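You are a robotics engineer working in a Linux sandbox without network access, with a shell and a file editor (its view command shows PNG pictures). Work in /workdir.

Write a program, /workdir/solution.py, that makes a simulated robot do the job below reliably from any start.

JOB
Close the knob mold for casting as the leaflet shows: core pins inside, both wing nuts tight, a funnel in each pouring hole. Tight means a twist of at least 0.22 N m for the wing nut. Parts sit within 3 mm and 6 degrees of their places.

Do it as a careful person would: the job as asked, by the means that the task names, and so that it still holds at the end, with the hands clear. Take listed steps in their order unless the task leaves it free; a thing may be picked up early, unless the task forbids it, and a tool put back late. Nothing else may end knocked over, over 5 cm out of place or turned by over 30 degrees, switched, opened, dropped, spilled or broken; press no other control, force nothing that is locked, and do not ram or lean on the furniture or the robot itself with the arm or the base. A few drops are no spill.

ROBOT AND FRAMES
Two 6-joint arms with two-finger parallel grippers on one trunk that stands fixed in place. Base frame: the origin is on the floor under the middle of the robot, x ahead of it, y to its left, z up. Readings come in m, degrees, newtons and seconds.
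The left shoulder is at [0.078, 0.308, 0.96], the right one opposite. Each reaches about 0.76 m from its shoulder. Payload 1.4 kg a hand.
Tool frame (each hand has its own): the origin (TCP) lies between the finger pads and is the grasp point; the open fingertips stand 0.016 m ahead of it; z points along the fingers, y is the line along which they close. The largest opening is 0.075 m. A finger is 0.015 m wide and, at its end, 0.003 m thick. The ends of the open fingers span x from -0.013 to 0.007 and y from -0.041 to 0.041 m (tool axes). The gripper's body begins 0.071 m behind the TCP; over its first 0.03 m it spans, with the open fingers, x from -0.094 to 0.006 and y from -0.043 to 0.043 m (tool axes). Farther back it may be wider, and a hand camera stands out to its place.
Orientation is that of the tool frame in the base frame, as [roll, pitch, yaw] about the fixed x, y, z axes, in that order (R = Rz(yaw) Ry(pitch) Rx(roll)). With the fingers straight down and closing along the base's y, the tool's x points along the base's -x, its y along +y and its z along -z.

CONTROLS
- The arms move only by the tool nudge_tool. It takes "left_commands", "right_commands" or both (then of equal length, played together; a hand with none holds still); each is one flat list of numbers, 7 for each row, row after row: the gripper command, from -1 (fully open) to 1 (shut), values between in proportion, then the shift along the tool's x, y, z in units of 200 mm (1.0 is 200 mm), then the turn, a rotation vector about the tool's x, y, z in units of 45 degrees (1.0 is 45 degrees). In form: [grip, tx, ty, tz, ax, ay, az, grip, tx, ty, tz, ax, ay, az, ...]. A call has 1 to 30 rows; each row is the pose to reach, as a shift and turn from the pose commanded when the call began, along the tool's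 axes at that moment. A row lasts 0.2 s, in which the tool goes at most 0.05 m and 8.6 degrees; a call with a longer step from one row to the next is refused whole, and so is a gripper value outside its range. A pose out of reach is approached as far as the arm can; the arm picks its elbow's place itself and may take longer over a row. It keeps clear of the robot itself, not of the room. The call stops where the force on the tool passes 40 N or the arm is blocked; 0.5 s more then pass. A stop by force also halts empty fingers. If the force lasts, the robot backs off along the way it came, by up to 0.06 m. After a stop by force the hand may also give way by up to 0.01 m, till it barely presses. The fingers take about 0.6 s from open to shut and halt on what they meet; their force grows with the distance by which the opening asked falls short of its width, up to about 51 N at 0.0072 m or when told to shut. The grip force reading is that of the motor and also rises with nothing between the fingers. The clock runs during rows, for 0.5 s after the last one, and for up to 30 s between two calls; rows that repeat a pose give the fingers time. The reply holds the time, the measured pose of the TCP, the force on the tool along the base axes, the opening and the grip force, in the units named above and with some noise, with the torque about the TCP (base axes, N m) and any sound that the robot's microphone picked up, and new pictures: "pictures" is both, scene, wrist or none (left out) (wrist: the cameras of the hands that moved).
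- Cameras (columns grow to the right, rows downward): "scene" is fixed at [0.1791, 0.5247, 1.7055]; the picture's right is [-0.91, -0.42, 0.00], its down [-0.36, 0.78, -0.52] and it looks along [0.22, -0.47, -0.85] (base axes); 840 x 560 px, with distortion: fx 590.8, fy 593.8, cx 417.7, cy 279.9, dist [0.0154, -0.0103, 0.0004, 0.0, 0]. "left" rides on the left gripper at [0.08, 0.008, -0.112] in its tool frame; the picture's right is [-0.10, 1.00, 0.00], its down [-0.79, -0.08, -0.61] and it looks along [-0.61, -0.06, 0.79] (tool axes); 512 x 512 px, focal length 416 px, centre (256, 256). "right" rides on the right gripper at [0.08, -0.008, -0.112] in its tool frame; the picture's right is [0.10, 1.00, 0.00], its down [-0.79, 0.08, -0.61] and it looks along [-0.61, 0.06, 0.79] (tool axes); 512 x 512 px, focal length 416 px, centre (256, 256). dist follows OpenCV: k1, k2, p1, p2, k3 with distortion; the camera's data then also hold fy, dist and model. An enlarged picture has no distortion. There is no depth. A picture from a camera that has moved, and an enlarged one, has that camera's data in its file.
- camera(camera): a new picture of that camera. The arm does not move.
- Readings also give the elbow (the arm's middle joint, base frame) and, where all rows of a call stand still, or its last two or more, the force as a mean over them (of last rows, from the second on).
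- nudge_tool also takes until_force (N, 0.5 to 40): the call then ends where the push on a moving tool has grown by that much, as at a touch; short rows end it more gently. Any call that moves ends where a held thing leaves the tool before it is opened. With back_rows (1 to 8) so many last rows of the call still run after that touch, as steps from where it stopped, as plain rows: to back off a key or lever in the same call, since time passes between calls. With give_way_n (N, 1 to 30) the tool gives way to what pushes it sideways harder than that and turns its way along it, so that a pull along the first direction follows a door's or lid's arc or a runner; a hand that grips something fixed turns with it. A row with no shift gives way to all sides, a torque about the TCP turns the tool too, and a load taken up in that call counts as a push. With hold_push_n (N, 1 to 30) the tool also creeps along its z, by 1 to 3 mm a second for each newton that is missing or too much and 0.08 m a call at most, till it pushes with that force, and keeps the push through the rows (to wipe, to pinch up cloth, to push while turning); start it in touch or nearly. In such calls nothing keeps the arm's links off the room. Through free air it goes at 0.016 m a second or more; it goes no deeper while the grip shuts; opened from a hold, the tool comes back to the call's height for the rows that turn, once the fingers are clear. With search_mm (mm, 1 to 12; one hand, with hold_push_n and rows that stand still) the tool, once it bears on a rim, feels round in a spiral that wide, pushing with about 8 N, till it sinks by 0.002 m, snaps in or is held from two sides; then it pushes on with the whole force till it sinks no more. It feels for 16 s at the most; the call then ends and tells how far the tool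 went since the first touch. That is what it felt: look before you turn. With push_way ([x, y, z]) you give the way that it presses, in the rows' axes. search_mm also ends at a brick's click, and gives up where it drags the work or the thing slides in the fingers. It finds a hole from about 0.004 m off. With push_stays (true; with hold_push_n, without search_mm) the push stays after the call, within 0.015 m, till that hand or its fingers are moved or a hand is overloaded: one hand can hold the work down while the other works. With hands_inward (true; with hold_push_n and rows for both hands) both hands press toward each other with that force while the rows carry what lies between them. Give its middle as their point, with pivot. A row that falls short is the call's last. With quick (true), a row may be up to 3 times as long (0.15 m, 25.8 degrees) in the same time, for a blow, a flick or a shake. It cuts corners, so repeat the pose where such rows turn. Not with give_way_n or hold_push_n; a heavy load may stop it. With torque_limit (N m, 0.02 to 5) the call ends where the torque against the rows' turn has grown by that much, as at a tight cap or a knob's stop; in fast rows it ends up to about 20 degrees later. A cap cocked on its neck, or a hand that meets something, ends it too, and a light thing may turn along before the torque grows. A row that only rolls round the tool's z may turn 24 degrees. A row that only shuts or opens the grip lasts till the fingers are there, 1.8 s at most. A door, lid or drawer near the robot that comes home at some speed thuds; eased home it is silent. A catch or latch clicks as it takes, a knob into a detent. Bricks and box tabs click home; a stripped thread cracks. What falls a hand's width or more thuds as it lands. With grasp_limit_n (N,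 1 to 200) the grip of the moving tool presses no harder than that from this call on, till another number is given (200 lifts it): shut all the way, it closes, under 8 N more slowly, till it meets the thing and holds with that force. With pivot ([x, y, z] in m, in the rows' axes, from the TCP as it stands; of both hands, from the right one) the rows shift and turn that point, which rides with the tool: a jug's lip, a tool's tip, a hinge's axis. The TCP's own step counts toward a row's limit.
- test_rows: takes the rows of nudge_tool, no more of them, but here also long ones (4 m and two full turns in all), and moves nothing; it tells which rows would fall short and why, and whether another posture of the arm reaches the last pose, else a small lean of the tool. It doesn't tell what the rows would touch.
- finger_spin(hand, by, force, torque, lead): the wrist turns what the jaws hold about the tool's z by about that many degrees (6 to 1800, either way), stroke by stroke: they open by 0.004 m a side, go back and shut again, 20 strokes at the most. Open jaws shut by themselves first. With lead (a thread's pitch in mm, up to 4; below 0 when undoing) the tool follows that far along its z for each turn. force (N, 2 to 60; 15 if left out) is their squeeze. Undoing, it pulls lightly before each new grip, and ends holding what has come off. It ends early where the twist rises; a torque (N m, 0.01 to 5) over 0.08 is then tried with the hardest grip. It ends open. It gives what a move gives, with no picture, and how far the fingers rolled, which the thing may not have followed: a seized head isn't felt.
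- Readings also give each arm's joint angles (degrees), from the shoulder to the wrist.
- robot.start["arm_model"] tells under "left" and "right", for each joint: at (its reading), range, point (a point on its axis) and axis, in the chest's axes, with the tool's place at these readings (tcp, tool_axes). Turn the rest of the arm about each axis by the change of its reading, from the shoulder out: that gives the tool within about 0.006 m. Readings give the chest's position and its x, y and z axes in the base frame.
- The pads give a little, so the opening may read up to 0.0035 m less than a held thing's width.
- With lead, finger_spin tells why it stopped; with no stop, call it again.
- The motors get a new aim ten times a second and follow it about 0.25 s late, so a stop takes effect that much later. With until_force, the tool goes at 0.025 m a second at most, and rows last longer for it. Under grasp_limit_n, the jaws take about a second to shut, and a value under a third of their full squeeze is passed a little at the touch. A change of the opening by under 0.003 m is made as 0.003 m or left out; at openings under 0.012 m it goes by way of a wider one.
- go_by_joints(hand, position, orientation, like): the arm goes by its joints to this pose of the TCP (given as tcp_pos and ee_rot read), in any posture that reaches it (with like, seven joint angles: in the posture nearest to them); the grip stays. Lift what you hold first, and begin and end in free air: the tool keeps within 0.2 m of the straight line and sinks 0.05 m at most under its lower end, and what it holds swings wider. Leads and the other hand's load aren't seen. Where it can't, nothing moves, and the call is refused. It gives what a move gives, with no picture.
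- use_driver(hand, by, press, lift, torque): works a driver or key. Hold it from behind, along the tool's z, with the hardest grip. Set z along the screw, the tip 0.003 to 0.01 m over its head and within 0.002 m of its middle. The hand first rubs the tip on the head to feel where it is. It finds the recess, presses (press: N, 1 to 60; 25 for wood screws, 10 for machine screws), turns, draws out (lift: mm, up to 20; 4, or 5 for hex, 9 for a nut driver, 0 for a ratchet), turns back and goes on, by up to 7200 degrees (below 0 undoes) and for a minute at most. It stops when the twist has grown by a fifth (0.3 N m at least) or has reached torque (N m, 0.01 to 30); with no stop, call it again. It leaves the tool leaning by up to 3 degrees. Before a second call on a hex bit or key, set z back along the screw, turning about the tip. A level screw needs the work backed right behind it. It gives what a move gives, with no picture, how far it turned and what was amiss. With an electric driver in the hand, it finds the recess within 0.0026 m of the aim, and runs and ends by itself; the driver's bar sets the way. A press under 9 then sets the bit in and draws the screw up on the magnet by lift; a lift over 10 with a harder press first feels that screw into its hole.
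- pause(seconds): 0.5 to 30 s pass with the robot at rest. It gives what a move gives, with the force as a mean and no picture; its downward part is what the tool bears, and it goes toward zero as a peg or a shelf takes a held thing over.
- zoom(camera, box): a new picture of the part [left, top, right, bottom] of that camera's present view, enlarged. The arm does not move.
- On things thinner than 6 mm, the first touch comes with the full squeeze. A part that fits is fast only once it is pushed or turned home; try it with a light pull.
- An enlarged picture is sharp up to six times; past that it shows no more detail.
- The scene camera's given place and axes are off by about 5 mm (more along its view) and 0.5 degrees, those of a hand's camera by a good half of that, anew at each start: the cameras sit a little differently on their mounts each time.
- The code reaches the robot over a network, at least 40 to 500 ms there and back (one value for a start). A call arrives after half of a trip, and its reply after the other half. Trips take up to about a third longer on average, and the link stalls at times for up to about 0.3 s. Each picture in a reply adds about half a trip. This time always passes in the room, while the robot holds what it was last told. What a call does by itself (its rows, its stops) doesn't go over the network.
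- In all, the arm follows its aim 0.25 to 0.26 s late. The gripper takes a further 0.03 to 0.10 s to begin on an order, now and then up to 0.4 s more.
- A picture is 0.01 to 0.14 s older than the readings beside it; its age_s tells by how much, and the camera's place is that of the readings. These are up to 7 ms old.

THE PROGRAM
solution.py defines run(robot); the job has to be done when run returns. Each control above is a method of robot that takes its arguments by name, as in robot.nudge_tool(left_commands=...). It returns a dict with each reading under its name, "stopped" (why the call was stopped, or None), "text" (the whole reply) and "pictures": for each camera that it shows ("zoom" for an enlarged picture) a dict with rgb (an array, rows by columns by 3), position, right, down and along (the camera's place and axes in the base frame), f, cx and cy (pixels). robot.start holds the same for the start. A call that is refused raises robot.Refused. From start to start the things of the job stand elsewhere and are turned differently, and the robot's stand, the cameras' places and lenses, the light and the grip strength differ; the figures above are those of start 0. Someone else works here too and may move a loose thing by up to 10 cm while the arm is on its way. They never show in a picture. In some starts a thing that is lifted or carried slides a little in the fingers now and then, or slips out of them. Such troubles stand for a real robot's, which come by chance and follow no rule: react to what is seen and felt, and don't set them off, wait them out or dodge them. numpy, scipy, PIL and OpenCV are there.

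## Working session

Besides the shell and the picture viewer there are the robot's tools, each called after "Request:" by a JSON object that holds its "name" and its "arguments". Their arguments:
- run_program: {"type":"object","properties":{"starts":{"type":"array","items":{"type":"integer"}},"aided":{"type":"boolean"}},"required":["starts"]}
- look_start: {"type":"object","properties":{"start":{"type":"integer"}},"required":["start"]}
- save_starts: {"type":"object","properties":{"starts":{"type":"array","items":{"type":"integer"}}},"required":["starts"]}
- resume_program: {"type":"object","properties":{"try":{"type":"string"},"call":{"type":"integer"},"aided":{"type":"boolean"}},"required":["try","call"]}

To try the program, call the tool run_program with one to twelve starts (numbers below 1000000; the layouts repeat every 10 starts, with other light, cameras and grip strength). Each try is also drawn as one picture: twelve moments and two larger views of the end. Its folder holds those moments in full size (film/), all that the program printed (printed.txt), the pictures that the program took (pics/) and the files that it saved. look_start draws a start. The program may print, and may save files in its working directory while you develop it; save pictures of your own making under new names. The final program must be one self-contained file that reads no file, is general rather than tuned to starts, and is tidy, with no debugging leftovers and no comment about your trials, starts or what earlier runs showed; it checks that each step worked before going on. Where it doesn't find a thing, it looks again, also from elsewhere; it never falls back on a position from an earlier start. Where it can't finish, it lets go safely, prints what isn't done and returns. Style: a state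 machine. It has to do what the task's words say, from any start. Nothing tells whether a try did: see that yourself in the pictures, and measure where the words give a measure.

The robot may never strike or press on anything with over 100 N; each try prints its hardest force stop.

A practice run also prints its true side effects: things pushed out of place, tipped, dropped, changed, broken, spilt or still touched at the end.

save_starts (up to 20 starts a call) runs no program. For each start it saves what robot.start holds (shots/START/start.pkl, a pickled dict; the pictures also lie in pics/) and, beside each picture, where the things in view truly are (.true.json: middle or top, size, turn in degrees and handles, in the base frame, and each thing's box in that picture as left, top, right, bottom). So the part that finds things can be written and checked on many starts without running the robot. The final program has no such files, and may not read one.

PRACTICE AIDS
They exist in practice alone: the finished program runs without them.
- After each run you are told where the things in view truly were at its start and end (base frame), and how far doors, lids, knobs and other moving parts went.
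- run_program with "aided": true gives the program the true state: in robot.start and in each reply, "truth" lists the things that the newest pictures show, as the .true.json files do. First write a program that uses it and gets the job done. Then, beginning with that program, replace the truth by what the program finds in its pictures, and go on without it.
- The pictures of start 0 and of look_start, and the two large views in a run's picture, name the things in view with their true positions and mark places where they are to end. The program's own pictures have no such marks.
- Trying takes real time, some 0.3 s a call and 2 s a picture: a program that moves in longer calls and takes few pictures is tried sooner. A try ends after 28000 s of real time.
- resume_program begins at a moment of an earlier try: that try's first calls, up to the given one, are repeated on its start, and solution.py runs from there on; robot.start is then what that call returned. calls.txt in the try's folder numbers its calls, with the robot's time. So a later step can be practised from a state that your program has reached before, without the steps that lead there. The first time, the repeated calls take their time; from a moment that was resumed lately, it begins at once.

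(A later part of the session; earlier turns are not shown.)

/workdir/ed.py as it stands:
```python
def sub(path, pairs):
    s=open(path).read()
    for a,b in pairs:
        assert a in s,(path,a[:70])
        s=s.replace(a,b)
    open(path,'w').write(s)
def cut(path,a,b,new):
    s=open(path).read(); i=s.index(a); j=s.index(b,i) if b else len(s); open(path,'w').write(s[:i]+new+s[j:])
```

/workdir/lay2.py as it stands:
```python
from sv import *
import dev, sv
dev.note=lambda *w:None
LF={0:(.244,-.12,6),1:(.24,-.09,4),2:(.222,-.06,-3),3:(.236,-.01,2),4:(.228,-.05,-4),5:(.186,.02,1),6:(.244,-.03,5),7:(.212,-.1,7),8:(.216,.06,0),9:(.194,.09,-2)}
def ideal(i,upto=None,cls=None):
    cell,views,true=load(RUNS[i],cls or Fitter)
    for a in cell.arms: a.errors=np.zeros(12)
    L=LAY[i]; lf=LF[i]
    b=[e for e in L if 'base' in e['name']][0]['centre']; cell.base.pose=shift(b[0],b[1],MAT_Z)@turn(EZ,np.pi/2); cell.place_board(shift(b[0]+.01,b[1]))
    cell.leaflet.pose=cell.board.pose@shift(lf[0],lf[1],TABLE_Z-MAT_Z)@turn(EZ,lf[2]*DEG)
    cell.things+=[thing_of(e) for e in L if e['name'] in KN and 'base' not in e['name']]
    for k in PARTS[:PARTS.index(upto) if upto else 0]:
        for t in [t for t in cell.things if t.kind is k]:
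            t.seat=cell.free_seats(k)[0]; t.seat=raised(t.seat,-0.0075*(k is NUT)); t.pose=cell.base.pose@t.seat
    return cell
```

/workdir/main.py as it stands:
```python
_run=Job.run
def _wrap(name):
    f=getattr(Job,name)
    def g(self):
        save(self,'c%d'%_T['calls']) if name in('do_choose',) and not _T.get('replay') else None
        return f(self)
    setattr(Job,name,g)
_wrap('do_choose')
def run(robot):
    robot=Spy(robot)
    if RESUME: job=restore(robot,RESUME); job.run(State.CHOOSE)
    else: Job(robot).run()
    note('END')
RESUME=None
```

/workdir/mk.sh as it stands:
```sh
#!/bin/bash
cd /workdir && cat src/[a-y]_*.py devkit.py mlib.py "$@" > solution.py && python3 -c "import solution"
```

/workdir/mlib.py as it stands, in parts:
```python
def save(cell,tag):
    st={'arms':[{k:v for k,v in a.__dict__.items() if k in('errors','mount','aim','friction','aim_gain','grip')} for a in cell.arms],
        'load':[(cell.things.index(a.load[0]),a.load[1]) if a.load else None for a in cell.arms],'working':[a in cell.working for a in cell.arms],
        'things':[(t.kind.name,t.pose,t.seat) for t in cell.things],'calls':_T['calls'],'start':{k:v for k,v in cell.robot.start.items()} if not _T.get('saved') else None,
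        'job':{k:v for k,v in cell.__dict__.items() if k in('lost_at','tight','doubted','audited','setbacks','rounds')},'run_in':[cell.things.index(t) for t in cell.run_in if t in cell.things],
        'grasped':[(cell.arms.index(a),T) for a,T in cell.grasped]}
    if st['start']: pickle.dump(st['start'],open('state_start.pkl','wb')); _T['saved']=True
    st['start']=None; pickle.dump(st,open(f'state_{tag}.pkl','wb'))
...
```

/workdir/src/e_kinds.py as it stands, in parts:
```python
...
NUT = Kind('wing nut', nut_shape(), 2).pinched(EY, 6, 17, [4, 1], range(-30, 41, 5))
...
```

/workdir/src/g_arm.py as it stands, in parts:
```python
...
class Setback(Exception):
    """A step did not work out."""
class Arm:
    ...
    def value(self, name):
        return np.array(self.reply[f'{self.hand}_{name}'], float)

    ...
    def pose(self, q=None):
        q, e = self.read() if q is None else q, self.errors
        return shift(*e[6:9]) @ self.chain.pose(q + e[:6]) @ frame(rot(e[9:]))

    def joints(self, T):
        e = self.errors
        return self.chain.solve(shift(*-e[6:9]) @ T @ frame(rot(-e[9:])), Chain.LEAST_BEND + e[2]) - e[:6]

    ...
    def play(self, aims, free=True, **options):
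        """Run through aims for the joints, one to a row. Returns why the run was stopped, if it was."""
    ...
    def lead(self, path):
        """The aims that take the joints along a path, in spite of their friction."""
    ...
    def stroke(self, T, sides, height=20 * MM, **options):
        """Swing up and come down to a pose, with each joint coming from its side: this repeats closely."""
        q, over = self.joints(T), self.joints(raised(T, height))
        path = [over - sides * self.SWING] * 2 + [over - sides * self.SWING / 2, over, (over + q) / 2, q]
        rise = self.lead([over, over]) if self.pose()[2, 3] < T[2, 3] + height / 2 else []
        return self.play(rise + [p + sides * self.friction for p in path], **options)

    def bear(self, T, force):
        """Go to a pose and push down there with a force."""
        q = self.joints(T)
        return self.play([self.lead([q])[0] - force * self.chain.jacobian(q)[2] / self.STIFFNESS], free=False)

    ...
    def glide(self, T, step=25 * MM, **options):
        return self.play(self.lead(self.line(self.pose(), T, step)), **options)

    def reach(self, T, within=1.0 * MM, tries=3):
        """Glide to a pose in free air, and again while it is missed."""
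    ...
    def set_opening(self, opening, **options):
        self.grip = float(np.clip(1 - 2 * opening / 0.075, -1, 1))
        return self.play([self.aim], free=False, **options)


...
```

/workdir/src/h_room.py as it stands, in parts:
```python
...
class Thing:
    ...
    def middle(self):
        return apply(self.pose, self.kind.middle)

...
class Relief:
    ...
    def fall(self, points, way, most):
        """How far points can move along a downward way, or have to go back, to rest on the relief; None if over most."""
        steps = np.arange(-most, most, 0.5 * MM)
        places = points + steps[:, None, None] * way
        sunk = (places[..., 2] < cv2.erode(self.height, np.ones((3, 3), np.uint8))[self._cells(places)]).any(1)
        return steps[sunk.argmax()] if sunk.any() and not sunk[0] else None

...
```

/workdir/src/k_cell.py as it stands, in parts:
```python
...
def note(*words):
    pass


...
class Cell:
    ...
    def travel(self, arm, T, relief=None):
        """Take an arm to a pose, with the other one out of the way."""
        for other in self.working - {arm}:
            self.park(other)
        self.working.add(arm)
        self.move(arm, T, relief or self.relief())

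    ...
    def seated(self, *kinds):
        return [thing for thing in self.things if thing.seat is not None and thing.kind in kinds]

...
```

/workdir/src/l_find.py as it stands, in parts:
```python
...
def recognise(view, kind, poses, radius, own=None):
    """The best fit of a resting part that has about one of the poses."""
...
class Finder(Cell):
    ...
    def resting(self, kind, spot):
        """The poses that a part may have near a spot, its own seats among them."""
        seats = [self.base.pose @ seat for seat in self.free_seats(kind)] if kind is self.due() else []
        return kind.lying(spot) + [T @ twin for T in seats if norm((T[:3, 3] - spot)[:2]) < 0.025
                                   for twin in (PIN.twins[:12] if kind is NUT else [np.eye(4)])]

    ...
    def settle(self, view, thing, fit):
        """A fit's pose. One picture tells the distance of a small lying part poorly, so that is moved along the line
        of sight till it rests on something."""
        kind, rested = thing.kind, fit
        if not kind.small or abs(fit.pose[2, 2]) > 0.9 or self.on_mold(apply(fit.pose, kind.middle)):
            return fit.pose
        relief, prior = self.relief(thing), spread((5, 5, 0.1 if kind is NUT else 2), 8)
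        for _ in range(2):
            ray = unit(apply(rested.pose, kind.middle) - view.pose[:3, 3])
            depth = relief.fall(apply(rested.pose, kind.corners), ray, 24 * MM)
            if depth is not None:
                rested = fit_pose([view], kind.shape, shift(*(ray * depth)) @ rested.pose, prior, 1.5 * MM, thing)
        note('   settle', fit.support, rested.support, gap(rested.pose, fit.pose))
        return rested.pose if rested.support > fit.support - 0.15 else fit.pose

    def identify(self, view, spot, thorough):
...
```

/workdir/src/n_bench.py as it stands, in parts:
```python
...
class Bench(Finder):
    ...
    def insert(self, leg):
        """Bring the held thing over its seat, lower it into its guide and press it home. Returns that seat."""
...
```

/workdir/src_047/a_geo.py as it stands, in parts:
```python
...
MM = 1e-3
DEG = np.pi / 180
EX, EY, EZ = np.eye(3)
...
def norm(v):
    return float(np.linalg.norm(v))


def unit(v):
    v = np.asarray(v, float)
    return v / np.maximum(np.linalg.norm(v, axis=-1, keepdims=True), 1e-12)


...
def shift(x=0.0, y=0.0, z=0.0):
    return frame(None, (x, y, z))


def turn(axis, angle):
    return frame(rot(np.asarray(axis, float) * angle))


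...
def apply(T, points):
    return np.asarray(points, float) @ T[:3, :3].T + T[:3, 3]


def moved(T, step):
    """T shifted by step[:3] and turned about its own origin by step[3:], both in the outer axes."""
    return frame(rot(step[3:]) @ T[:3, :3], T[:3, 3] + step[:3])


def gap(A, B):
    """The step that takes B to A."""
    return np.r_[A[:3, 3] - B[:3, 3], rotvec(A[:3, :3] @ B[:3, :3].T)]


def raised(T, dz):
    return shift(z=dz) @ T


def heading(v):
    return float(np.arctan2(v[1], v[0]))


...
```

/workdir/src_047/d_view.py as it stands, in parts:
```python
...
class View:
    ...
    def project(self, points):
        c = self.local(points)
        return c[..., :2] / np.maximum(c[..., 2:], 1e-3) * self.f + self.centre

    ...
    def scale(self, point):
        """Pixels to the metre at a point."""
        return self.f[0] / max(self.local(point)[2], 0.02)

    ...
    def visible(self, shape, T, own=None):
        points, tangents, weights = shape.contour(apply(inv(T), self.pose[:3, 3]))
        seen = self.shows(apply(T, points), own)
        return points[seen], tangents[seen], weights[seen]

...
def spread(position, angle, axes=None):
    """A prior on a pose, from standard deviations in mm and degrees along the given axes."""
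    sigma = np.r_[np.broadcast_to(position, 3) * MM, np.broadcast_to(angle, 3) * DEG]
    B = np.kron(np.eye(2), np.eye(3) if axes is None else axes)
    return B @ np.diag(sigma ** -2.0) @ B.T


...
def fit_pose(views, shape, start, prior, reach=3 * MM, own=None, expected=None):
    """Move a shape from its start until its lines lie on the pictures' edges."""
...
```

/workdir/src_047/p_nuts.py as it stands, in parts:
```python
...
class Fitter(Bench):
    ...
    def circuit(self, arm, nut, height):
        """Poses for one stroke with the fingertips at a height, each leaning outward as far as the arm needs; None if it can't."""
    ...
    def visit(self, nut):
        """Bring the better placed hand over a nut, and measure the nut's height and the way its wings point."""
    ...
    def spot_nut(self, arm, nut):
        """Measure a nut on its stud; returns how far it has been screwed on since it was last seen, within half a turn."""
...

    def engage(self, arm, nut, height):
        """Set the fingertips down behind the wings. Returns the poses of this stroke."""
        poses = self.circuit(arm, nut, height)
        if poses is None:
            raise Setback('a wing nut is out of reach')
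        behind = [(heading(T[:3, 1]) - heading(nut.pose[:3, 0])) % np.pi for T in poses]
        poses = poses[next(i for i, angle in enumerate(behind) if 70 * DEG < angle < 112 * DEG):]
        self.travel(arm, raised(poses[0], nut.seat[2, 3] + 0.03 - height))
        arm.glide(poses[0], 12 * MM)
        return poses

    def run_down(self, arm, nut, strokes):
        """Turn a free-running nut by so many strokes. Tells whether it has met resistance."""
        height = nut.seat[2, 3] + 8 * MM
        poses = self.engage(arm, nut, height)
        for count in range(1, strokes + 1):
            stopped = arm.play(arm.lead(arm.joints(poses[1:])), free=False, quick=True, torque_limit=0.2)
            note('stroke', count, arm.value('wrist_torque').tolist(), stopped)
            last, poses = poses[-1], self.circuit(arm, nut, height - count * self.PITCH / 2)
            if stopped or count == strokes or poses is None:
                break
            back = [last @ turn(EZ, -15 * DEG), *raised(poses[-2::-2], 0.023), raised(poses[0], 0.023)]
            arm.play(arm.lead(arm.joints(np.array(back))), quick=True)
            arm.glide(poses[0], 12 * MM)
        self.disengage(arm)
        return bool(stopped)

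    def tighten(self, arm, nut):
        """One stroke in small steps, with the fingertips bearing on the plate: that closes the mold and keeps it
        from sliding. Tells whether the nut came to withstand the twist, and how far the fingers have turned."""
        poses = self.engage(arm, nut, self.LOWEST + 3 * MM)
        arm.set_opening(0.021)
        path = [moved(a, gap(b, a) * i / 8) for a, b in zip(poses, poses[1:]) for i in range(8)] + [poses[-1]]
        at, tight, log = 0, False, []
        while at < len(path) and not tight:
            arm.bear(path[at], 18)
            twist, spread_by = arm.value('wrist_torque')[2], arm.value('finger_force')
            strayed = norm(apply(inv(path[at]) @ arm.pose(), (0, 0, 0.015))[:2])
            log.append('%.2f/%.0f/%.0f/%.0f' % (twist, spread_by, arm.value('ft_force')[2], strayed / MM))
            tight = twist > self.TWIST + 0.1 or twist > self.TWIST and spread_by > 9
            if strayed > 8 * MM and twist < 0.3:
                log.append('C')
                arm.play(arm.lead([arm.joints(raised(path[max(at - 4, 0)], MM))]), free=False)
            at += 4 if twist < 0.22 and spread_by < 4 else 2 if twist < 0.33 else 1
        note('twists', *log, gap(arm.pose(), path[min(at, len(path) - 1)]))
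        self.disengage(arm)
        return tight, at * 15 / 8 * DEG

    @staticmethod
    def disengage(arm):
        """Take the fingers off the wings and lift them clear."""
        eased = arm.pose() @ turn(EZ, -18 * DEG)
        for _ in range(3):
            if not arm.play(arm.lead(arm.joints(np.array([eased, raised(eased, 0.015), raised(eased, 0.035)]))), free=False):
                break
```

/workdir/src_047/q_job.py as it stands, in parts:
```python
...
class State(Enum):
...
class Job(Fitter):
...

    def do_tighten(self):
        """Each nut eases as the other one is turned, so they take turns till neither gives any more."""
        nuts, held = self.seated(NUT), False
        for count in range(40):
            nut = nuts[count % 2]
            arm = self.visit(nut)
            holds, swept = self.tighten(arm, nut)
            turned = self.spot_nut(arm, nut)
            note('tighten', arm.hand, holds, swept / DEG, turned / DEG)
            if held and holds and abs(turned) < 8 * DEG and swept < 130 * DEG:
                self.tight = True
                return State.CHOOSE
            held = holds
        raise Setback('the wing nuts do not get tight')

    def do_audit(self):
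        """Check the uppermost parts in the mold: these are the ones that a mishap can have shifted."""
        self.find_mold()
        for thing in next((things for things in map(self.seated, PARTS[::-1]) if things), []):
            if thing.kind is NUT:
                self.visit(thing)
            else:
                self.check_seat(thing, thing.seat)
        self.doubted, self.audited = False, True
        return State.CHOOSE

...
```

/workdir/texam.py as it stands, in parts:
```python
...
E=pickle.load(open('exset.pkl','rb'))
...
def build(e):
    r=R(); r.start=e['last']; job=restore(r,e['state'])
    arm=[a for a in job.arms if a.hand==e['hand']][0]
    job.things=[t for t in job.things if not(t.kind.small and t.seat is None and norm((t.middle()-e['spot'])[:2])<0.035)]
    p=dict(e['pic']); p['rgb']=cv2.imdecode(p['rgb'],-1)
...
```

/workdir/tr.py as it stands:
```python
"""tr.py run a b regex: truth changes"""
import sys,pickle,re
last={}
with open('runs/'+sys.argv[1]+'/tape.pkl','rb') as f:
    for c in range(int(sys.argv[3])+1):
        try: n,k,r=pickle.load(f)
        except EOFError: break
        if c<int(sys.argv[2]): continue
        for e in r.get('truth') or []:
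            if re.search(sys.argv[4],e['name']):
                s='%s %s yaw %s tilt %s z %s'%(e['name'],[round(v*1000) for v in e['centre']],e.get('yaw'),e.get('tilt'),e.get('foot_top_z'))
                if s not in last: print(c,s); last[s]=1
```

```bash
cd /workdir && cat > t.py <<'EOF'
import sys; sys.argv=sys.argv[:1]
from texam import *
from PIL import Image
ims=[]
for i in (675,692,736,749,776,791,895,711):
    e=E[i]; job,arm,view=build(e); kind=NUT
    fit=recognise(view,kind,job.resting(kind,e['spot']),0.028); thing=Thing(kind,fit.pose); rested=fit
    relief, prior = job.relief(thing), spread((5, 5, 0.1), 8)
    out=[]
    for _ in range(2):
        ray = unit(apply(rested.pose, kind.middle) - view.pose[:3, 3])
        depth = relief.fall(apply(rested.pose, kind.corners), ray, 24 * MM)
        if depth is not None:
            rested = fit_pose([view], kind.shape, shift(*(ray * depth)) @ rested.pose, prior, 1.5 * MM, thing)
        out.append((depth and round(depth/MM,1),round(rested.support,2),round(np.degrees(np.arcsin(rested.pose[2,0])))))
    print(i,round(fit.support,2),round(np.degrees(np.arcsin(fit.pose[2,0]))),out,apply(fit.pose,kind.corners)[:,2].min(),apply(rested.pose,kind.corners)[:,2].min())
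    img=view.rgb.copy()
    for col,T in (((255,0,0),fit.pose),((0,255,0),rested.pose)):
        for u,v in view.project(apply(T,view.visible(kind.shape,T)[0])): cv2.circle(img,(int(u*16),int(v*16)),10,col,-1,cv2.LINE_AA,4)
    u,v=view.project(thing.middle()[None])[0]; r=int(0.03*view.scale(thing.middle()))
    ims.append(np.array(Image.fromarray(img).crop((u-r,v-r,u+r,v+r)).resize((380,380),Image.LANCZOS)))
Image.fromarray(np.vstack([np.hstack(ims[:4]),np.hstack(ims[4:])])).save('v/a.png')
EOF
python3 t.py
```

```text
675 0.84 22 [(np.float64(-14.0), 0.66, 25), (np.float64(0.0), 0.66, 26)] 0.7269021030737037 0.739729329220045
692 0.89 -1 [(np.float64(-16.5), 0.58, -11), (np.float64(-0.5), 0.59, -12)] 0.7347187604487748 0.7508885134548174
736 0.76 -6 [(np.float64(-13.0), 0.43, -9), (np.float64(-1.0), 0.48, -8)] 0.738146237629395 0.7509899871315977
749 0.86 -3 [(np.float64(-8.0), 0.64, -6), (np.float64(0.0), 0.64, -6)] 0.7439697607024917 0.7512009606381411
776 0.83 19 [(np.float64(-14.5), 0.56, 27), (np.float64(-3.5), 0.52, 25)] 0.7252999502561108 0.7391804376880508
791 0.86 -12 [(np.float64(-11.5), 0.69, -17), (np.float64(-0.5), 0.66, -17)] 0.7398308455544081 0.7509696708669426
895 0.86 0 [(np.float64(-9.0), 0.67, -7), (np.float64(0.0), 0.67, -7)] 0.74216310105568 0.7510803597156065
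711 0.89 0 [(np.float64(-4.5), 0.71, 1), (np.float64(-0.5), 0.69, 1)] 0.7464919155305835 0.7510182784576709
```

View /workdir/v/a.png

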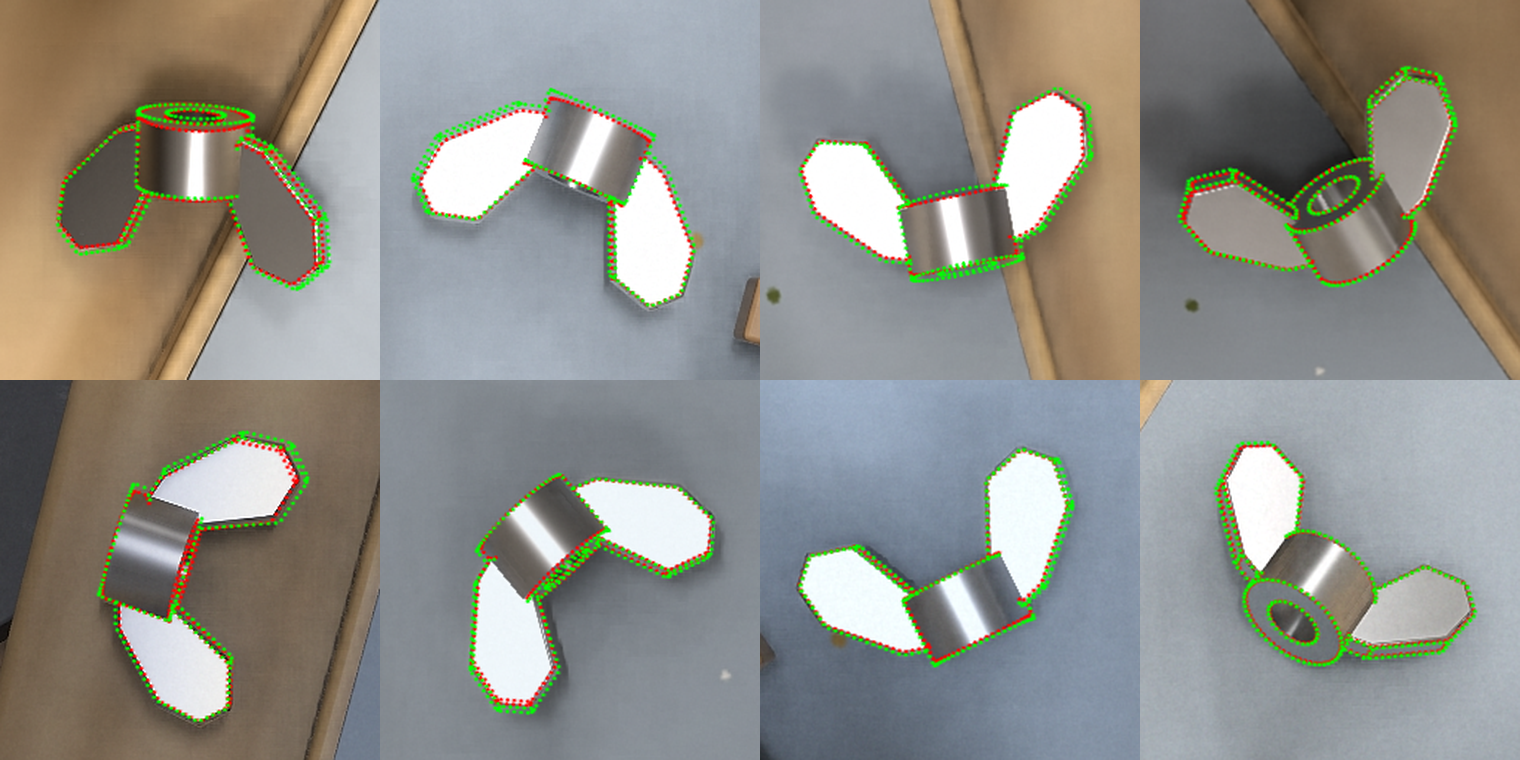

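```bash
cd /workdir && cat > /tmp/e2.py <<'EOF'
import sys; sys.path.insert(0,'/workdir')
from ed import *
sub('src/l_find.py',[
("        return rested.pose if rested.support > fit.support - 0.15 else fit.pose\n",
 "        sunk = rested.pose[2, 3] > fit.pose[2, 3]\n        return rested.pose if rested.support > fit.support - (0.35 if sunk else 0.15) else fit.pose\n"),
])
cut('src/p_nuts.py','    def engage(','    def run_down','''    def engage(self, arm, nut, height):
        """Set the fingertips down behind the wings. Returns the poses of this stroke."""
        poses = self.circuit(arm, nut, height)
        if poses is None:
            raise Setback('a wing nut is out of reach')
        behind = [(heading(T[:3, 1]) - heading(nut.pose[:3, 0])) % np.pi for T in poses]
        poses = poses[next(i for i, angle in enumerate(behind) if 70 * DEG < angle < 112 * DEG):]
        self.travel(arm, raised(poses[0], nut.seat[2, 3] + 0.03 - height))
        arm.glide(poses[0], 12 * MM)
        if norm(gap(arm.pose(), poses[0])[:3]) > 4 * MM and not arm.reach(poses[0], 4 * MM, 1):
            note('engage', gap(arm.pose(), poses[0]))
            raise Setback('the fingers did not get round a wing nut')
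        return poses

''')
cut('src/p_nuts.py','    def tighten(',None,'''    def tighten(self, arm, nut):
        """One slow stroke, pressed on from where the nut resists. Tells whether the nut came to withstand the twist,
        and how far the fingers have turned."""
        poses = self.engage(arm, nut, self.LOWEST + 8 * MM)
        path = np.array([moved(a, gap(b, a) * i / 8) for a, b in zip(poses, poses[1:]) for i in range(8)] + [poses[-1]])
        at, tight = len(path), False
        if arm.play(arm.lead(arm.joints(path[2::2])), free=False, torque_limit=0.15):
            at = max(np.linalg.norm(path[:, :3, 1] - arm.pose()[:3, 1], axis=1).argmin() - 8, 0)
            note('resists', at, len(path), arm.value('wrist_torque')[2], gap(arm.pose(), path[at]))
            tight, steps = self.wring(arm, raised(path[at:], -5 * MM))
            at += steps
        self.disengage(arm)
        return tight, at * 15 / 8 * DEG

    def wring(self, arm, path):
        """Follow a path in small steps with the fingertips bearing on the plate: that closes the mold and keeps it from
        sliding. Ends where the fingers stray. Tells whether the twist was reached, and how many poses were passed."""
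        arm.play(arm.lead(arm.joints(path[:1])), free=False)
        arm.set_opening(0.021)
        at, outset, log = 0, None, []
        while at < len(path):
            arm.bear(path[at], 16)
            twist, spread_by = arm.value('wrist_torque')[2], arm.value('finger_force')
            off = apply(arm.pose(), (0, 0, 0.015)) - apply(path[at], (0, 0, 0.015))
            outset = off if outset is None else outset
            log.append('%.2f/%.0f/%.0f/%.0f' % (twist, spread_by, arm.value('ft_force')[2], norm(off - outset) / MM))
            tight = twist > self.TWIST + 0.1 or twist > self.TWIST and spread_by > 9
            if tight or norm(off - outset) > 12 * MM:
                break
            at += 4 if twist < 0.22 and spread_by < 4 else 2 if twist < 0.33 else 1
        note('twists', *log, (outset / MM).round(1), (off / MM).round(1))
        return tight, at

    @staticmethod
    def disengage(arm):
        """Take the fingers off the wings and lift them clear."""
        eased = arm.pose() @ turn(EZ, -18 * DEG)
        for _ in range(3):
            arm.play(arm.lead(arm.joints(np.array([eased, raised(eased, 0.015), raised(eased, 0.035)]))), free=False)
            if arm.pose()[2, 3] > eased[2, 3] + 0.022:
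                return
        raise Setback('the fingers do not come off a wing nut')
''')
cut('src/q_job.py','    def do_tighten','    def do_audit','''    def do_tighten(self):
        """Each nut eases as the other one is turned, so they take turns till neither gives any more."""
        nuts, firm = self.seated(NUT), 0
        for count in range(48):
            nut = nuts[count % 2]
            arm = self.visit(nut)
            holds, swept = self.tighten(arm, nut)
            turned = self.spot_nut(arm, nut)
            note('tighten', arm.hand, holds, swept / DEG, turned / DEG)
            firm = firm + 1 if holds and abs(turned) < 10 * DEG and swept < 130 * DEG else 0
            if firm == len(nuts):
                self.tight = True
                return State.CHOOSE
        raise Setback('the wing nuts do not get tight')

''')
EOF
python3 /tmp/e2.py && ./mk.sh main.py && grep -n ">> TIGHTEN" -B1 runs/047_start8{0,2,3,1,4}/log.txt | cut -c1-120; ls runs/047_start80/state_c5*.pkl runs/047_start82/state_c6*.pkl
```

```text
runs/047_start80/log.txt-381-[571 1212s] >> CHOOSE
runs/047_start80/log.txt:382:[571 1212s] >> TIGHTEN
--
runs/047_start80/log.txt-519-[1210 2154s] >> CHOOSE
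runs/047_start80/log.txt:520:[1210 2154s] >> TIGHTEN
--
runs/047_start82/log.txt-428-[647 1410s] >> CHOOSE
runs/047_start82/log.txt:429:[647 1410s] >> TIGHTEN
--
runs/047_start83/log.txt-272-[418 898s] >> CHOOSE
runs/047_start83/log.txt:273:[418 898s] >> TIGHTEN
--
runs/047_start81/log.txt-396-[600 1334s] >> CHOOSE
runs/047_start81/log.txt:397:[600 1334s] >> TIGHTEN
--
runs/047_start84/log.txt-394-[563 1298s] >> CHOOSE
runs/047_start84/log.txt:395:[563 1298s] >> TIGHTEN
runs/047_start80/state_c523.pkl
runs/047_start80/state_c571.pkl
runs/047_start82/state_c636.pkl
runs/047_start82/state_c644.pkl
runs/047_start82/state_c647.pkl
```

```bash
cd /workdir
(OMP_NUM_THREADS=1 nohup python3 tplan.py > /tmp/tplan.out 2>&1 &) ; sleep 8; sed -i "s#^RESUME=.*#RESUME='/workdir/runs/047_start80/state_c571.pkl'#" main.py && ./mk.sh main.py
```

```text
(no output)
```

Request:
{"name": "resume_program", "arguments": {"try": "047_start80", "call": 571, "aided": true}}

```text
start 80: the program ran to its end; ended at 2255 s after 539 calls; force stops 0; side effects: none; picture: runs/048_start80/film.png
truly, at the start (base frame, m): pink mold half middle [0.387, -0.032, 0.765], turned -30.0 degrees; teal mold half middle [0.666, 0.273, 0.765], turned 137.0 degrees; clamp plate middle [0.635, -0.155, 0.766], turned -90.0 degrees; core pin middle [0.377, 0.13, 0.766], turned -135.0 degrees; small funnel middle [0.414, -0.204, 0.773], turned 139.0 degrees; core pin middle [0.623, 0.017, 0.766], turned -171.0 degrees; small funnel middle [0.368, -0.277, 0.762], turned 20.0 degrees; wing nut middle [0.401, 0.058, 0.759], turned 171.0 degrees; wing nut middle [0.572, 0.176, 0.759], turned 177.0 degrees; clamp base middle [0.525, 0.035, 0.795], turned -90.0 degrees; mold project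 board middle [0.535, 0.035, 0.755], turned -90.0 degrees
truly, at the end (base frame, m): pink mold half middle [0.525, 0.036, 0.78], turned -93.0 degrees; teal mold half middle [0.526, 0.036, 0.804], turned 87.0 degrees; clamp plate middle [0.525, 0.037, 0.823], turned -93.0 degrees; small funnel middle [0.525, 0.013, 0.833], turned 139.0 degrees; core pin middle [0.524, 0.012, 0.789], turned -141.0 degrees; small funnel middle [0.527, 0.061, 0.833], turned 84.0 degrees; wing nut middle [0.521, -0.046, 0.839], turned 90.0 degrees; wing nut middle [0.529, 0.118, 0.839], turned -90.0 degrees
The mold is closed: core pins inside, both wing nuts tight, a funnel in each pouring hole.
```

```bash
cd /workdir; cat /tmp/tplan.out | cut -c1-200; grep -E "twists|tighten |resists|SETB|engage|<" runs/048_start80/log.txt | cut -c1-330 | head -80
```

```text
0: pink l1/27>27;  pin l1/15>15;  pin l3/40>40; teal l4/35>35(y0r6); PUSH late [-29.   0.]/32[13s] late r4/29>29(y0r-12);  nut l9/30>30[15s]  nut l0/5>5;  nut l12/40>35[17s]  nut r1/20>20; nnel r1/30>
1: pink l1/27>27;  pin l1/15>15;  pin l2/35>35; teal r21/49>49(y-16r0) teal l1/27>27; PUSH late [-29.   0.]/32[12s] late r4/29>29(y0r-12);  nut l9/30>30[14s]  nut l0/5>5;  nut r11/30>30[17s]  nut r1/2
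2: pink l0/10>10;  pin l1/0>0;  pin l1/15>15; teal l10/37>37(y-8r12); PUSH late [-17.   0.]/32[9s] late r8/37>37(y0r-12);  nut l9/25>35[13s]  nut l0/0>0;  nut l11/30>30[13s]  nut l2/25>25; nnel l0/5>5
3: PUSH  nut [  0. -54.]/24[26s] pink l0/0>0;  pin l0/15>15;  pin l0/15>15; teal l0/0>0; late r1/27>27;  nut l9/30>30[16s]  nut l0/0>0;  nut r9/40>25[13s]  nut l0/0>0; nnel r1/20>20; nnel r8/0>0 nnel 
4:  nut r10/35>25[14s] pink l0/10>10;  pin l0/15>15;  pin l0/5>5; teal l6/29>29(y-8r12); late r2/21>21(y0r-6);  nut r0/5>5;  nut r18/15>12[13s]  nut l11/47>40[13s]  nut l0/0>0; nnel l0/0>0; nnel r0/15
5: PUSH  nut [-38.  38.]/32[38s] PUSH  nut [ 0. 84.]/40[51s]  nut l23/40>13[13s] pink l1/27>27;  pin l1/15>15;  pin l1/25>25; teal l1/27>27; PUSH late [-29.   0.]/32[11s] late r4/29>29(y0r-12);  nut l
6: pink l0/0>0;  pin l0/15>15;  pin l0/15>15; teal l0/0>0; late l2/35>35;  nut l9/25>35[15s]  nut l0/0>0;  nut l10/11>40[14s]  nut l0/0>0; nnel l0/10>10; nnel l1/25>25; 35s
7: pink l0/10>10;  pin l0/15>15;  pin l0/15>15; teal l0/0>0; late r1/20>20;  nut r9/30>30[14s]  nut r0/0>0;  nut r9/30>30[13s]  nut l1/0>0; nnel r0/0>0; nnel l0/5>5; 32s
8: pink l0/0>0;  pin l0/15>15;  pin l11/20>20  pin l4/40>50; teal l0/0>0; late l1/20>20;  nut r9/20>40[14s]  nut l0/0>0;  nut r17/15>45[15s]  nut l0/0>0; nnel l1/25>25; nnel l3/40>40; 37s
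9: pink l4/20>20;  pin l0/15>15;  pin r0/15>15; teal l1/10>10; late r1/20>20;  nut r17/20>40[16s]  nut l0/0>0;  nut r21/15>12[15s]  nut r11/42>45[16s]  nut l0/5>5; nnel r0/0>0; nnel r3/25>45; 53s
[578 1232s] engage [0.9 1.7 3.6 -0. -0.3 0.1]
[578 1232s] SETBACK TIGHTEN the fingers did not get round a wing nut
[603 1282s] tighten left False 212 -4.13
[615 1310s] tighten left False 122 63.5
[629 1346s] tighten left False 212 5.16
[643 1381s] tighten left False 212 -5.02
[657 1418s] tighten left False 212 1.41
[670 1442s] tighten left False 61.9 13.5
[682 1475s] tighten left False 212 -4.86
[690 1493s] engage [1.9 -1. 4.1 -0.4 -0.6 0. ]
[690 1493s] SETBACK TIGHTEN the fingers did not get round a wing nut
[715 1544s] tighten left False 212 4.02
[729 1577s] tighten left False 212 -1.11
[741 1610s] tighten left False 212 19.9
[749 1628s] engage [3.1 -2.1 6. -0.8 -1.2 -0.1]
[749 1628s] SETBACK TIGHTEN the fingers did not get round a wing nut
[774 1678s] tighten left False 212 28.4
[782 1695s] engage [-5.2 3.6 -4.4 0.8 1.2 0.1]
[782 1695s] SETBACK TIGHTEN the fingers did not get round a wing nut
[805 1729s] engage [2.9 0.3 10.7 -0.2 -0.6 0.2]
[805 1729s] SETBACK TIGHTEN the fingers did not get round a wing nut
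[814 1749s] SETBACK AUDIT a wing nut is not to be seen on its stud
[834 1794s] <nudge_tool> {'torque_limit': 0.15} stopped in row 23 (left hand): the torque grew by the amount asked; the commanded pose is now the measured one
[834 1794s] resists 34 105 0.03 [1. 2. 0.2 2.3 -0.4 -14.7]
[848 1808s] twists 0.03/0/11/0 0.05/0/7/5 0.04/0/13/5 0.02/0/7/8 0.15/2/10/7 0.20/2/10/8 0.19/1/10/9 0.16/4/15/10 0.16/4/13/11 0.13/2/8/11 0.09/2/8/12 0.24/3/20/13 [-3.3 4.9 -10.8] [-8.5 -6.4 -14.1]
[853 1812s] tighten left False 146 -71
[859 1827s] engage [-3. 1.4 2.4 0.4 0.9 -0.1]
[859 1827s] SETBACK TIGHTEN the fingers did not get round a wing nut
[882 1865s] engage [-1.6 0.8 9.9 0.1 0.1 -0.1]
[882 1865s] SETBACK TIGHTEN the fingers did not get round a wing nut
[904 1904s] <nudge_tool> {'torque_limit': 0.15} stopped in row 16 (left hand): the torque grew by the amount asked; the commanded pose is now the measured one
[904 1904s] resists 19 41 0.01 [-1.2 -0.9 0.6 0.4 2.3 -14.2]
[914 1914s] twists 0.13/0/14/0 0.17/1/14/3 0.11/0/15/2 0.12/1/14/2 0.28/1/12/4 0.44/4/14/2 0.48/6/12/2 0.68/9/13/3 [-4. 0.1 -9.7] [-4.8 3.1 -10.3]
[915 1915s] <nudge_tool> {} stopped in row 4 (left hand): the held thing left the tool; the commanded pose is now the measured one
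[918 1917s] tighten left True 73.1 28.8
[929 1942s] <nudge_tool> {'torque_limit': 0.15} stopped in row 10 (left hand): the torque grew by the amount asked; the commanded pose is now the measured one
[929 1942s] resists 9 113 0.11 [-3.2 -1.7 0.9 2.1 -3.9 -15.1]
[958 1970s] <nudge_tool> {} stopped in row 1 (left hand): the held thing left the tool; the commanded pose is now the measured one
[963 1976s] twists -0.06/0/14/0 0.11/0/13/3 0.10/0/12/4 0.10/0/12/5 0.09/0/12/5 0.11/0/14/4 0.08/0/11/6 0.07/0/14/7 0.16/0/16/7 0.12/0/16/8 0.13/0/12/8 0.13/0/15/9 0.21/2/15/9 0.19/5/16/9 0.21/6/17/10 0.12/5/12/9 0.11/5/13/9 0.26/6/13/9 0.21/6/26/9 0.20/5/15/10 0.19/5/16/8 0.20/5/18/7 0.14/4/13/9 0.12/4/17/7 0.17/4/12/8 0.20/2/2
[964 1978s] <nudge_tool> {} stopped in row 4 (left hand): the held thing left the tool; the commanded pose is now the measured one
[969 1981s] tighten left False 212 -13.1
[983 2017s] tighten left False 212 1.11
[991 2033s] engage [0.5 3.3 8.6 0.3 -0. 0.1]
[991 2033s] SETBACK TIGHTEN the fingers did not get round a wing nut
[1000 2056s] SETBACK AUDIT a wing nut is not to be seen on its stud
[1016 2096s] <nudge_tool> {'torque_limit': 0.15} stopped in row 13 (left hand): the torque grew by the amount asked; the commanded pose is now the measured one
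[1016 2096s] resists 13 113 0 [-2.9 -3.5 5.6 -1.3 -1.7 -15.7]
[1021 2101s] twists -0.03/0/17/0 0.58/8/17/1 0.69/9/15/2 [-4. 0.6 -4.3] [-3.8 -0.3 -2.5]
[1024 2103s] tighten left True 33.8 1.27
[1030 2120s] <nudge_tool> {'torque_limit': 0.15} stopped in row 20 (left hand): the torque grew by the amount asked; the commanded pose is now the measured one
[1030 2120s] resists 29 41 0.01 [-1.5 3.2 1. 5. 0.1 -14.5]
[1035 2126s] twists 0.12/3/12/0 0.50/18/12/3 0.65/17/11/1 [-4.6 -1.8 -7.4] [-4.4 -1.3 -7. ]
[1036 2128s] <nudge_tool> {} stopped in row 4 (left hand): the held thing left the tool; the commanded pose is now the measured one
[1041 2131s] tighten left True 63.8 2.65
```

```bash
cd /workdir && cat tp.py; python3 tp.py 048_start80 1 8 j | cut -c1-260; grep -E "^\[(79[0-9]|80[0-9]|81[0-4]) " runs/048_start80/log.txt | cut -c1-200
```

```text
import pickle,sys,numpy as np
def tape(d):
    out=[]
    with open(d+'/tape.pkl','rb') as f:
        while True:
            try: n,k,r=pickle.load(f)
            except EOFError: break
            out.append((n,k,{a:b for a,b in r.items() if a!='pictures'}))
    return out
if __name__=='__main__':
    t=tape('runs/'+sys.argv[1]); a,b=int(sys.argv[2]),int(sys.argv[3])
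    for i in range(a,b+1):
        n,k,r=t[i]
        h='left' if 'left_commands' in k or k.get('camera')=='left' else 'right'
        if n!='nudge_tool':
            print(i,n); continue
        print(i,h[0],len(k[h+'_commands'])//7,'g%.2f'%k[h+'_commands'][0],np.round(np.array(r[h+'_tcp_pos'])*1000,1).tolist(),r[h+'_ee_rot'],'F',r[h+'_ft_force'],'T',r[h+'_wrist_torque'],'o',r[h+'_opening'],r[h+'_finger_force'],(r['stopped'] or '')[:40], r[h+'_joint angles'] if len(sys.argv)>4 else '')
1 r 18 g0.31 [243.0, -450.5, 974.1] [-179.6, 1.6, 137.1] F [1.5, -2.0, 0.5] T [0.03, 0.05, 0.01] o 0.0258 0.0  [-39.6, 0.5, 0.0, 105.2, 72.8, 90.5, 3.3]
2 l 19 g0.31 [520.9, 105.8, 882.6] [-178.5, 12.6, 158.8] F [-8.1, 3.3, -1.1] T [-0.02, -0.04, 0.0] o 0.0262 0.1  [22.3, 56.0, 0.0, 43.4, 68.0, 88.8, 1.2]
3 camera
4 zoom
5 l 21 g0.31 [535.3, 103.3, 875.9] [-173.7, -1.3, -96.9] F [5.3, -1.4, 1.4] T [0.0, 0.03, -0.01] o 0.0262 0.0  [17.6, 51.2, 0.0, 55.3, 67.2, 89.9, 100.8]
6 l 2 g0.31 [534.2, 100.4, 866.5] [-172.9, -1.6, -97.2] F [1.3, -0.4, 1.5] T [0.07, 0.03, -0.01] o 0.0264 0.5  [17.9, 50.2, 0.0, 59.2, 63.3, 89.7, 100.8]
7 l 1 g0.31 [534.9, 103.1, 865.6] [-172.9, -1.9, -96.8] F [2.0, -0.4, 0.9] T [0.07, 0.06, -0.06] o 0.0262 0.3  [17.6, 50.1, 0.0, 59.7, 62.9, 89.5, 100.9]
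8 l 2 g0.31 [536.1, 102.9, 923.9] [-171.4, -2.0, -96.9] F [-5.4, 0.7, -2.7] T [-0.04, 0.0, 0.05] o 0.0262 0.1  [17.6, 48.4, 0.0, 49.8, 73.0, 89.7, 100.8]
[791 1707s] mold 0.945 641 [5.7 -4.1 2.3 0.4 0. -0.3]
[792 1707s] nut 0.719 [81.6, 0.5, 76.7] 76 141
[794 1712s] unrest [1.1 -0.6 0.7 -0.3 -0.3 0. ]
[796 1714s] mold 0.932 148 [-1.1 -0.5 -1.3 -0.3 -0.6 0.4]
[797 1714s] nut 0.756 [-82.3, 1.2, 77.0] 76.7 -9.71
[797 1714s] >> CHOOSE
[797 1714s] >> TIGHTEN
[799 1718s] unrest [1.5 -0.7 -1.3 -0.3 -0.5 0.1]
[801 1720s] mold 0.934 624 [2.4 2.6 2.3 0.4 0.5 0.1]
[802 1720s] nut 0.73 [81.5, 0.4, 76.5] 76 -39.9
[805 1729s] engage [2.9 0.3 10.7 -0.2 -0.6 0.2]
[805 1729s] SETBACK TIGHTEN the fingers did not get round a wing nut
[805 1729s] >> RECOVER
[806 1730s] >> CHOOSE
[806 1730s] >> AUDIT
[808 1733s] mold 0.216 659 [7.3 1. 1.6 0.7 -0.2 -0.6]
[810 1740s] mold 0.338 642 [15. -7.6 0.4 -0.7 -0.3 -1.5]
[812 1743s] mold 0.286 481 [15.6 -2.9 -2.5 0.3 -1.1 -0.6]
[814 1749s] mold 0.384 458 [9.9 10.8 3. -0.3 -0.5 -0.5]
[814 1749s] SETBACK AUDIT a wing nut is not to be seen on its stud
[814 1749s] >> RECOVER
[814 1749s] >> CHOOSE
[814 1749s] >> AUDIT
```

```bash
cd /workdir && python3 tp.py 048_start80 225 246 j | cut -c1-260; grep -E "^\[(81[4-9]|82[0-9]) " runs/048_start80/log.txt | cut -c1-200; python3 tr.py 048_start80 200 270 'base|nut' | cut -c1-200 | head -30; ls runs/048_start80/pics | head -3
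```

```text
225 camera
226 zoom
227 l 9 g0.31 [528.6, 106.5, 881.6] [-178.9, 13.5, 158.1] F [4.2, -2.7, 0.4] T [0.03, 0.03, 0.03] o 0.0256 0.1  [22.1, 57.3, 0.0, 41.3, 67.9, 88.9, 0.2]
228 camera
229 pause
230 camera
231 zoom
232 l 18 g0.31 [540.3, 100.6, 887.0] [-172.0, -0.2, -111.7] F [5.6, -0.5, 1.3] T [-0.05, 0.05, -0.03] o 0.0256 0.1  [17.4, 54.8, 0.0, 46.0, 71.2, 89.2, 85.8]
233 l 2 g0.31 [534.2, 103.9, 854.6] [-174.1, -0.3, -111.6] F [1.3, -1.3, -0.9] T [-0.04, 0.06, 0.0] o 0.0256 0.1  [17.3, 55.7, 0.0, 51.6, 66.9, 89.2, 85.7]
234 l 1 g0.31 [540.9, 103.8, 873.9] [-172.3, -0.1, -111.2] F [-0.6, 1.1, -1.5] T [0.01, 0.01, 0.06] o 0.0256 0.1  [17.1, 54.9, 0.0, 48.7, 68.7, 89.3, 86.0]
235 l 2 g0.31 [570.5, 95.1, 927.5] [-164.1, 0.5, -111.0] F [-9.8, 3.6, -3.6] T [-0.21, -0.58, -0.03] o 0.0256 0.1  [17.1, 55.8, 0.0, 36.4, 72.0, 89.5, 86.1]
236 l 11 g0.31 [475.7, 78.7, 966.9] [-148.9, -11.3, -143.0] F [5.1, -0.9, 0.8] T [0.06, 0.0, 0.04] o 0.0256 0.0  [14.7, 31.5, 0.0, 76.3, 52.5, 63.1, 59.6]
237 camera
238 l 14 g0.31 [491.2, 122.0, 888.0] [-179.0, 7.0, 158.8] F [6.4, -2.7, 1.8] T [-0.03, 0.03, 0.02] o 0.0256 0.1  [22.0, 52.2, 0.0, 49.4, 71.4, 89.1, 0.8]
239 camera
240 l 10 g0.31 [491.0, 121.3, 892.1] [-175.1, 4.3, -156.6] F [5.0, -2.0, 0.5] T [-0.01, 0.06, -0.03] o 0.0256 0.1  [18.6, 48.8, 0.0, 55.0, 69.8, 89.2, 41.9]
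241 camera
242 l 18 g0.31 [498.5, 119.5, 903.6] [174.9, 7.6, 113.6] F [0.2, 0.9, -1.1] T [-0.01, -0.02, 0.02] o 0.0256 0.1  [25.4, 48.1, 0.0, 53.4, 69.5, 88.9, -40.5]
243 camera
244 l 19 g0.31 [446.6, 14.4, 963.7] [175.0, -28.0, 41.3] F [2.9, -4.8, 1.4] T [0.03, 0.05, 0.02] o 0.0256 0.1  [50.5, 42.2, 0.0, 59.8, 73.4, 118.1, -90.5]
245 camera
246 l 28 g0.31 [526.7, 114.3, 887.2] [-178.8, 12.8, 159.5] F [8.9, -3.6, 1.0] T [0.06, 0.04, -0.03] o 0.0256 0.0  [21.3, 57.0, 0.0, 40.6, 69.7, 89.0, 0.8]
[814 1749s] mold 0.384 458 [9.9 10.8 3. -0.3 -0.5 -0.5]
[814 1749s] SETBACK AUDIT a wing nut is not to be seen on its stud
[814 1749s] >> RECOVER
[814 1749s] >> CHOOSE
[814 1749s] >> AUDIT
[816 1754s] mold 0.291 491 [-17.7 -3. 1.1 0.2 0.9 -0. ]
[818 1764s] unrest [-0.7 0.1 -1.4 0.2 0.5 0.1]
[820 1766s] mold 0.647 606 [6.4 -8.1 4.3 -0.4 -0.6 0. ]
[821 1766s] mold 0.594 780 [-0. 0.1 0.3 0. -0.1 -0.1]
[821 1766s] nut 0.682 [80.4, 0.9, 76.1] 75.5 -41.6
[823 1771s] unrest [0.9 -1. 0.5 -0.3 -0.2 0. ]
[825 1773s] mold 0.832 217 [5.2 -7.4 -4.2 0.2 -3.1 -0.2]
[826 1773s] nut 0.738 [-82.4, 1.0, 76.7] 76.6 -9.89
[826 1773s] >> CHOOSE
[826 1773s] >> TIGHTEN
[828 1778s] unrest [1.3 -1. -0.2 -0.2 -0.5 0. ]
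200 wing nut [525, -46, 840] yaw -103.0 tilt 0 z [0.828, 0.851]
200 wing nut [529, 117, 839] yaw 50.0 tilt 0 z [0.828, 0.851]
200 clamp base [527, 36, 795] yaw -92.0 tilt 0 z [0.751, 0.839]
211 wing nut [529, 118, 839] yaw 50.0 tilt 0 z [0.828, 0.851]
234 wing nut [530, 118, 839] yaw 50.0 tilt 0 z [0.828, 0.851]
263 wing nut [530, 118, 839] yaw 36.0 tilt 0 z [0.828, 0.851]
264 wing nut [530, 118, 839] yaw 35.0 tilt 0 z [0.828, 0.851]
265 wing nut [530, 117, 839] yaw 33.0 tilt 0 z [0.828, 0.851]
267 wing nut [530, 117, 839] yaw 28.0 tilt 0 z [0.828, 0.851]
268 wing nut [530, 118, 839] yaw 20.0 tilt 0 z [0.828, 0.851]
269 wing nut [529, 118, 839] yaw 12.0 tilt 0 z [0.828, 0.851]
270 wing nut [529, 118, 839] yaw 5.0 tilt 0 z [0.828, 0.851]
1029_left.json
1029_left.png
1031_left.json
```

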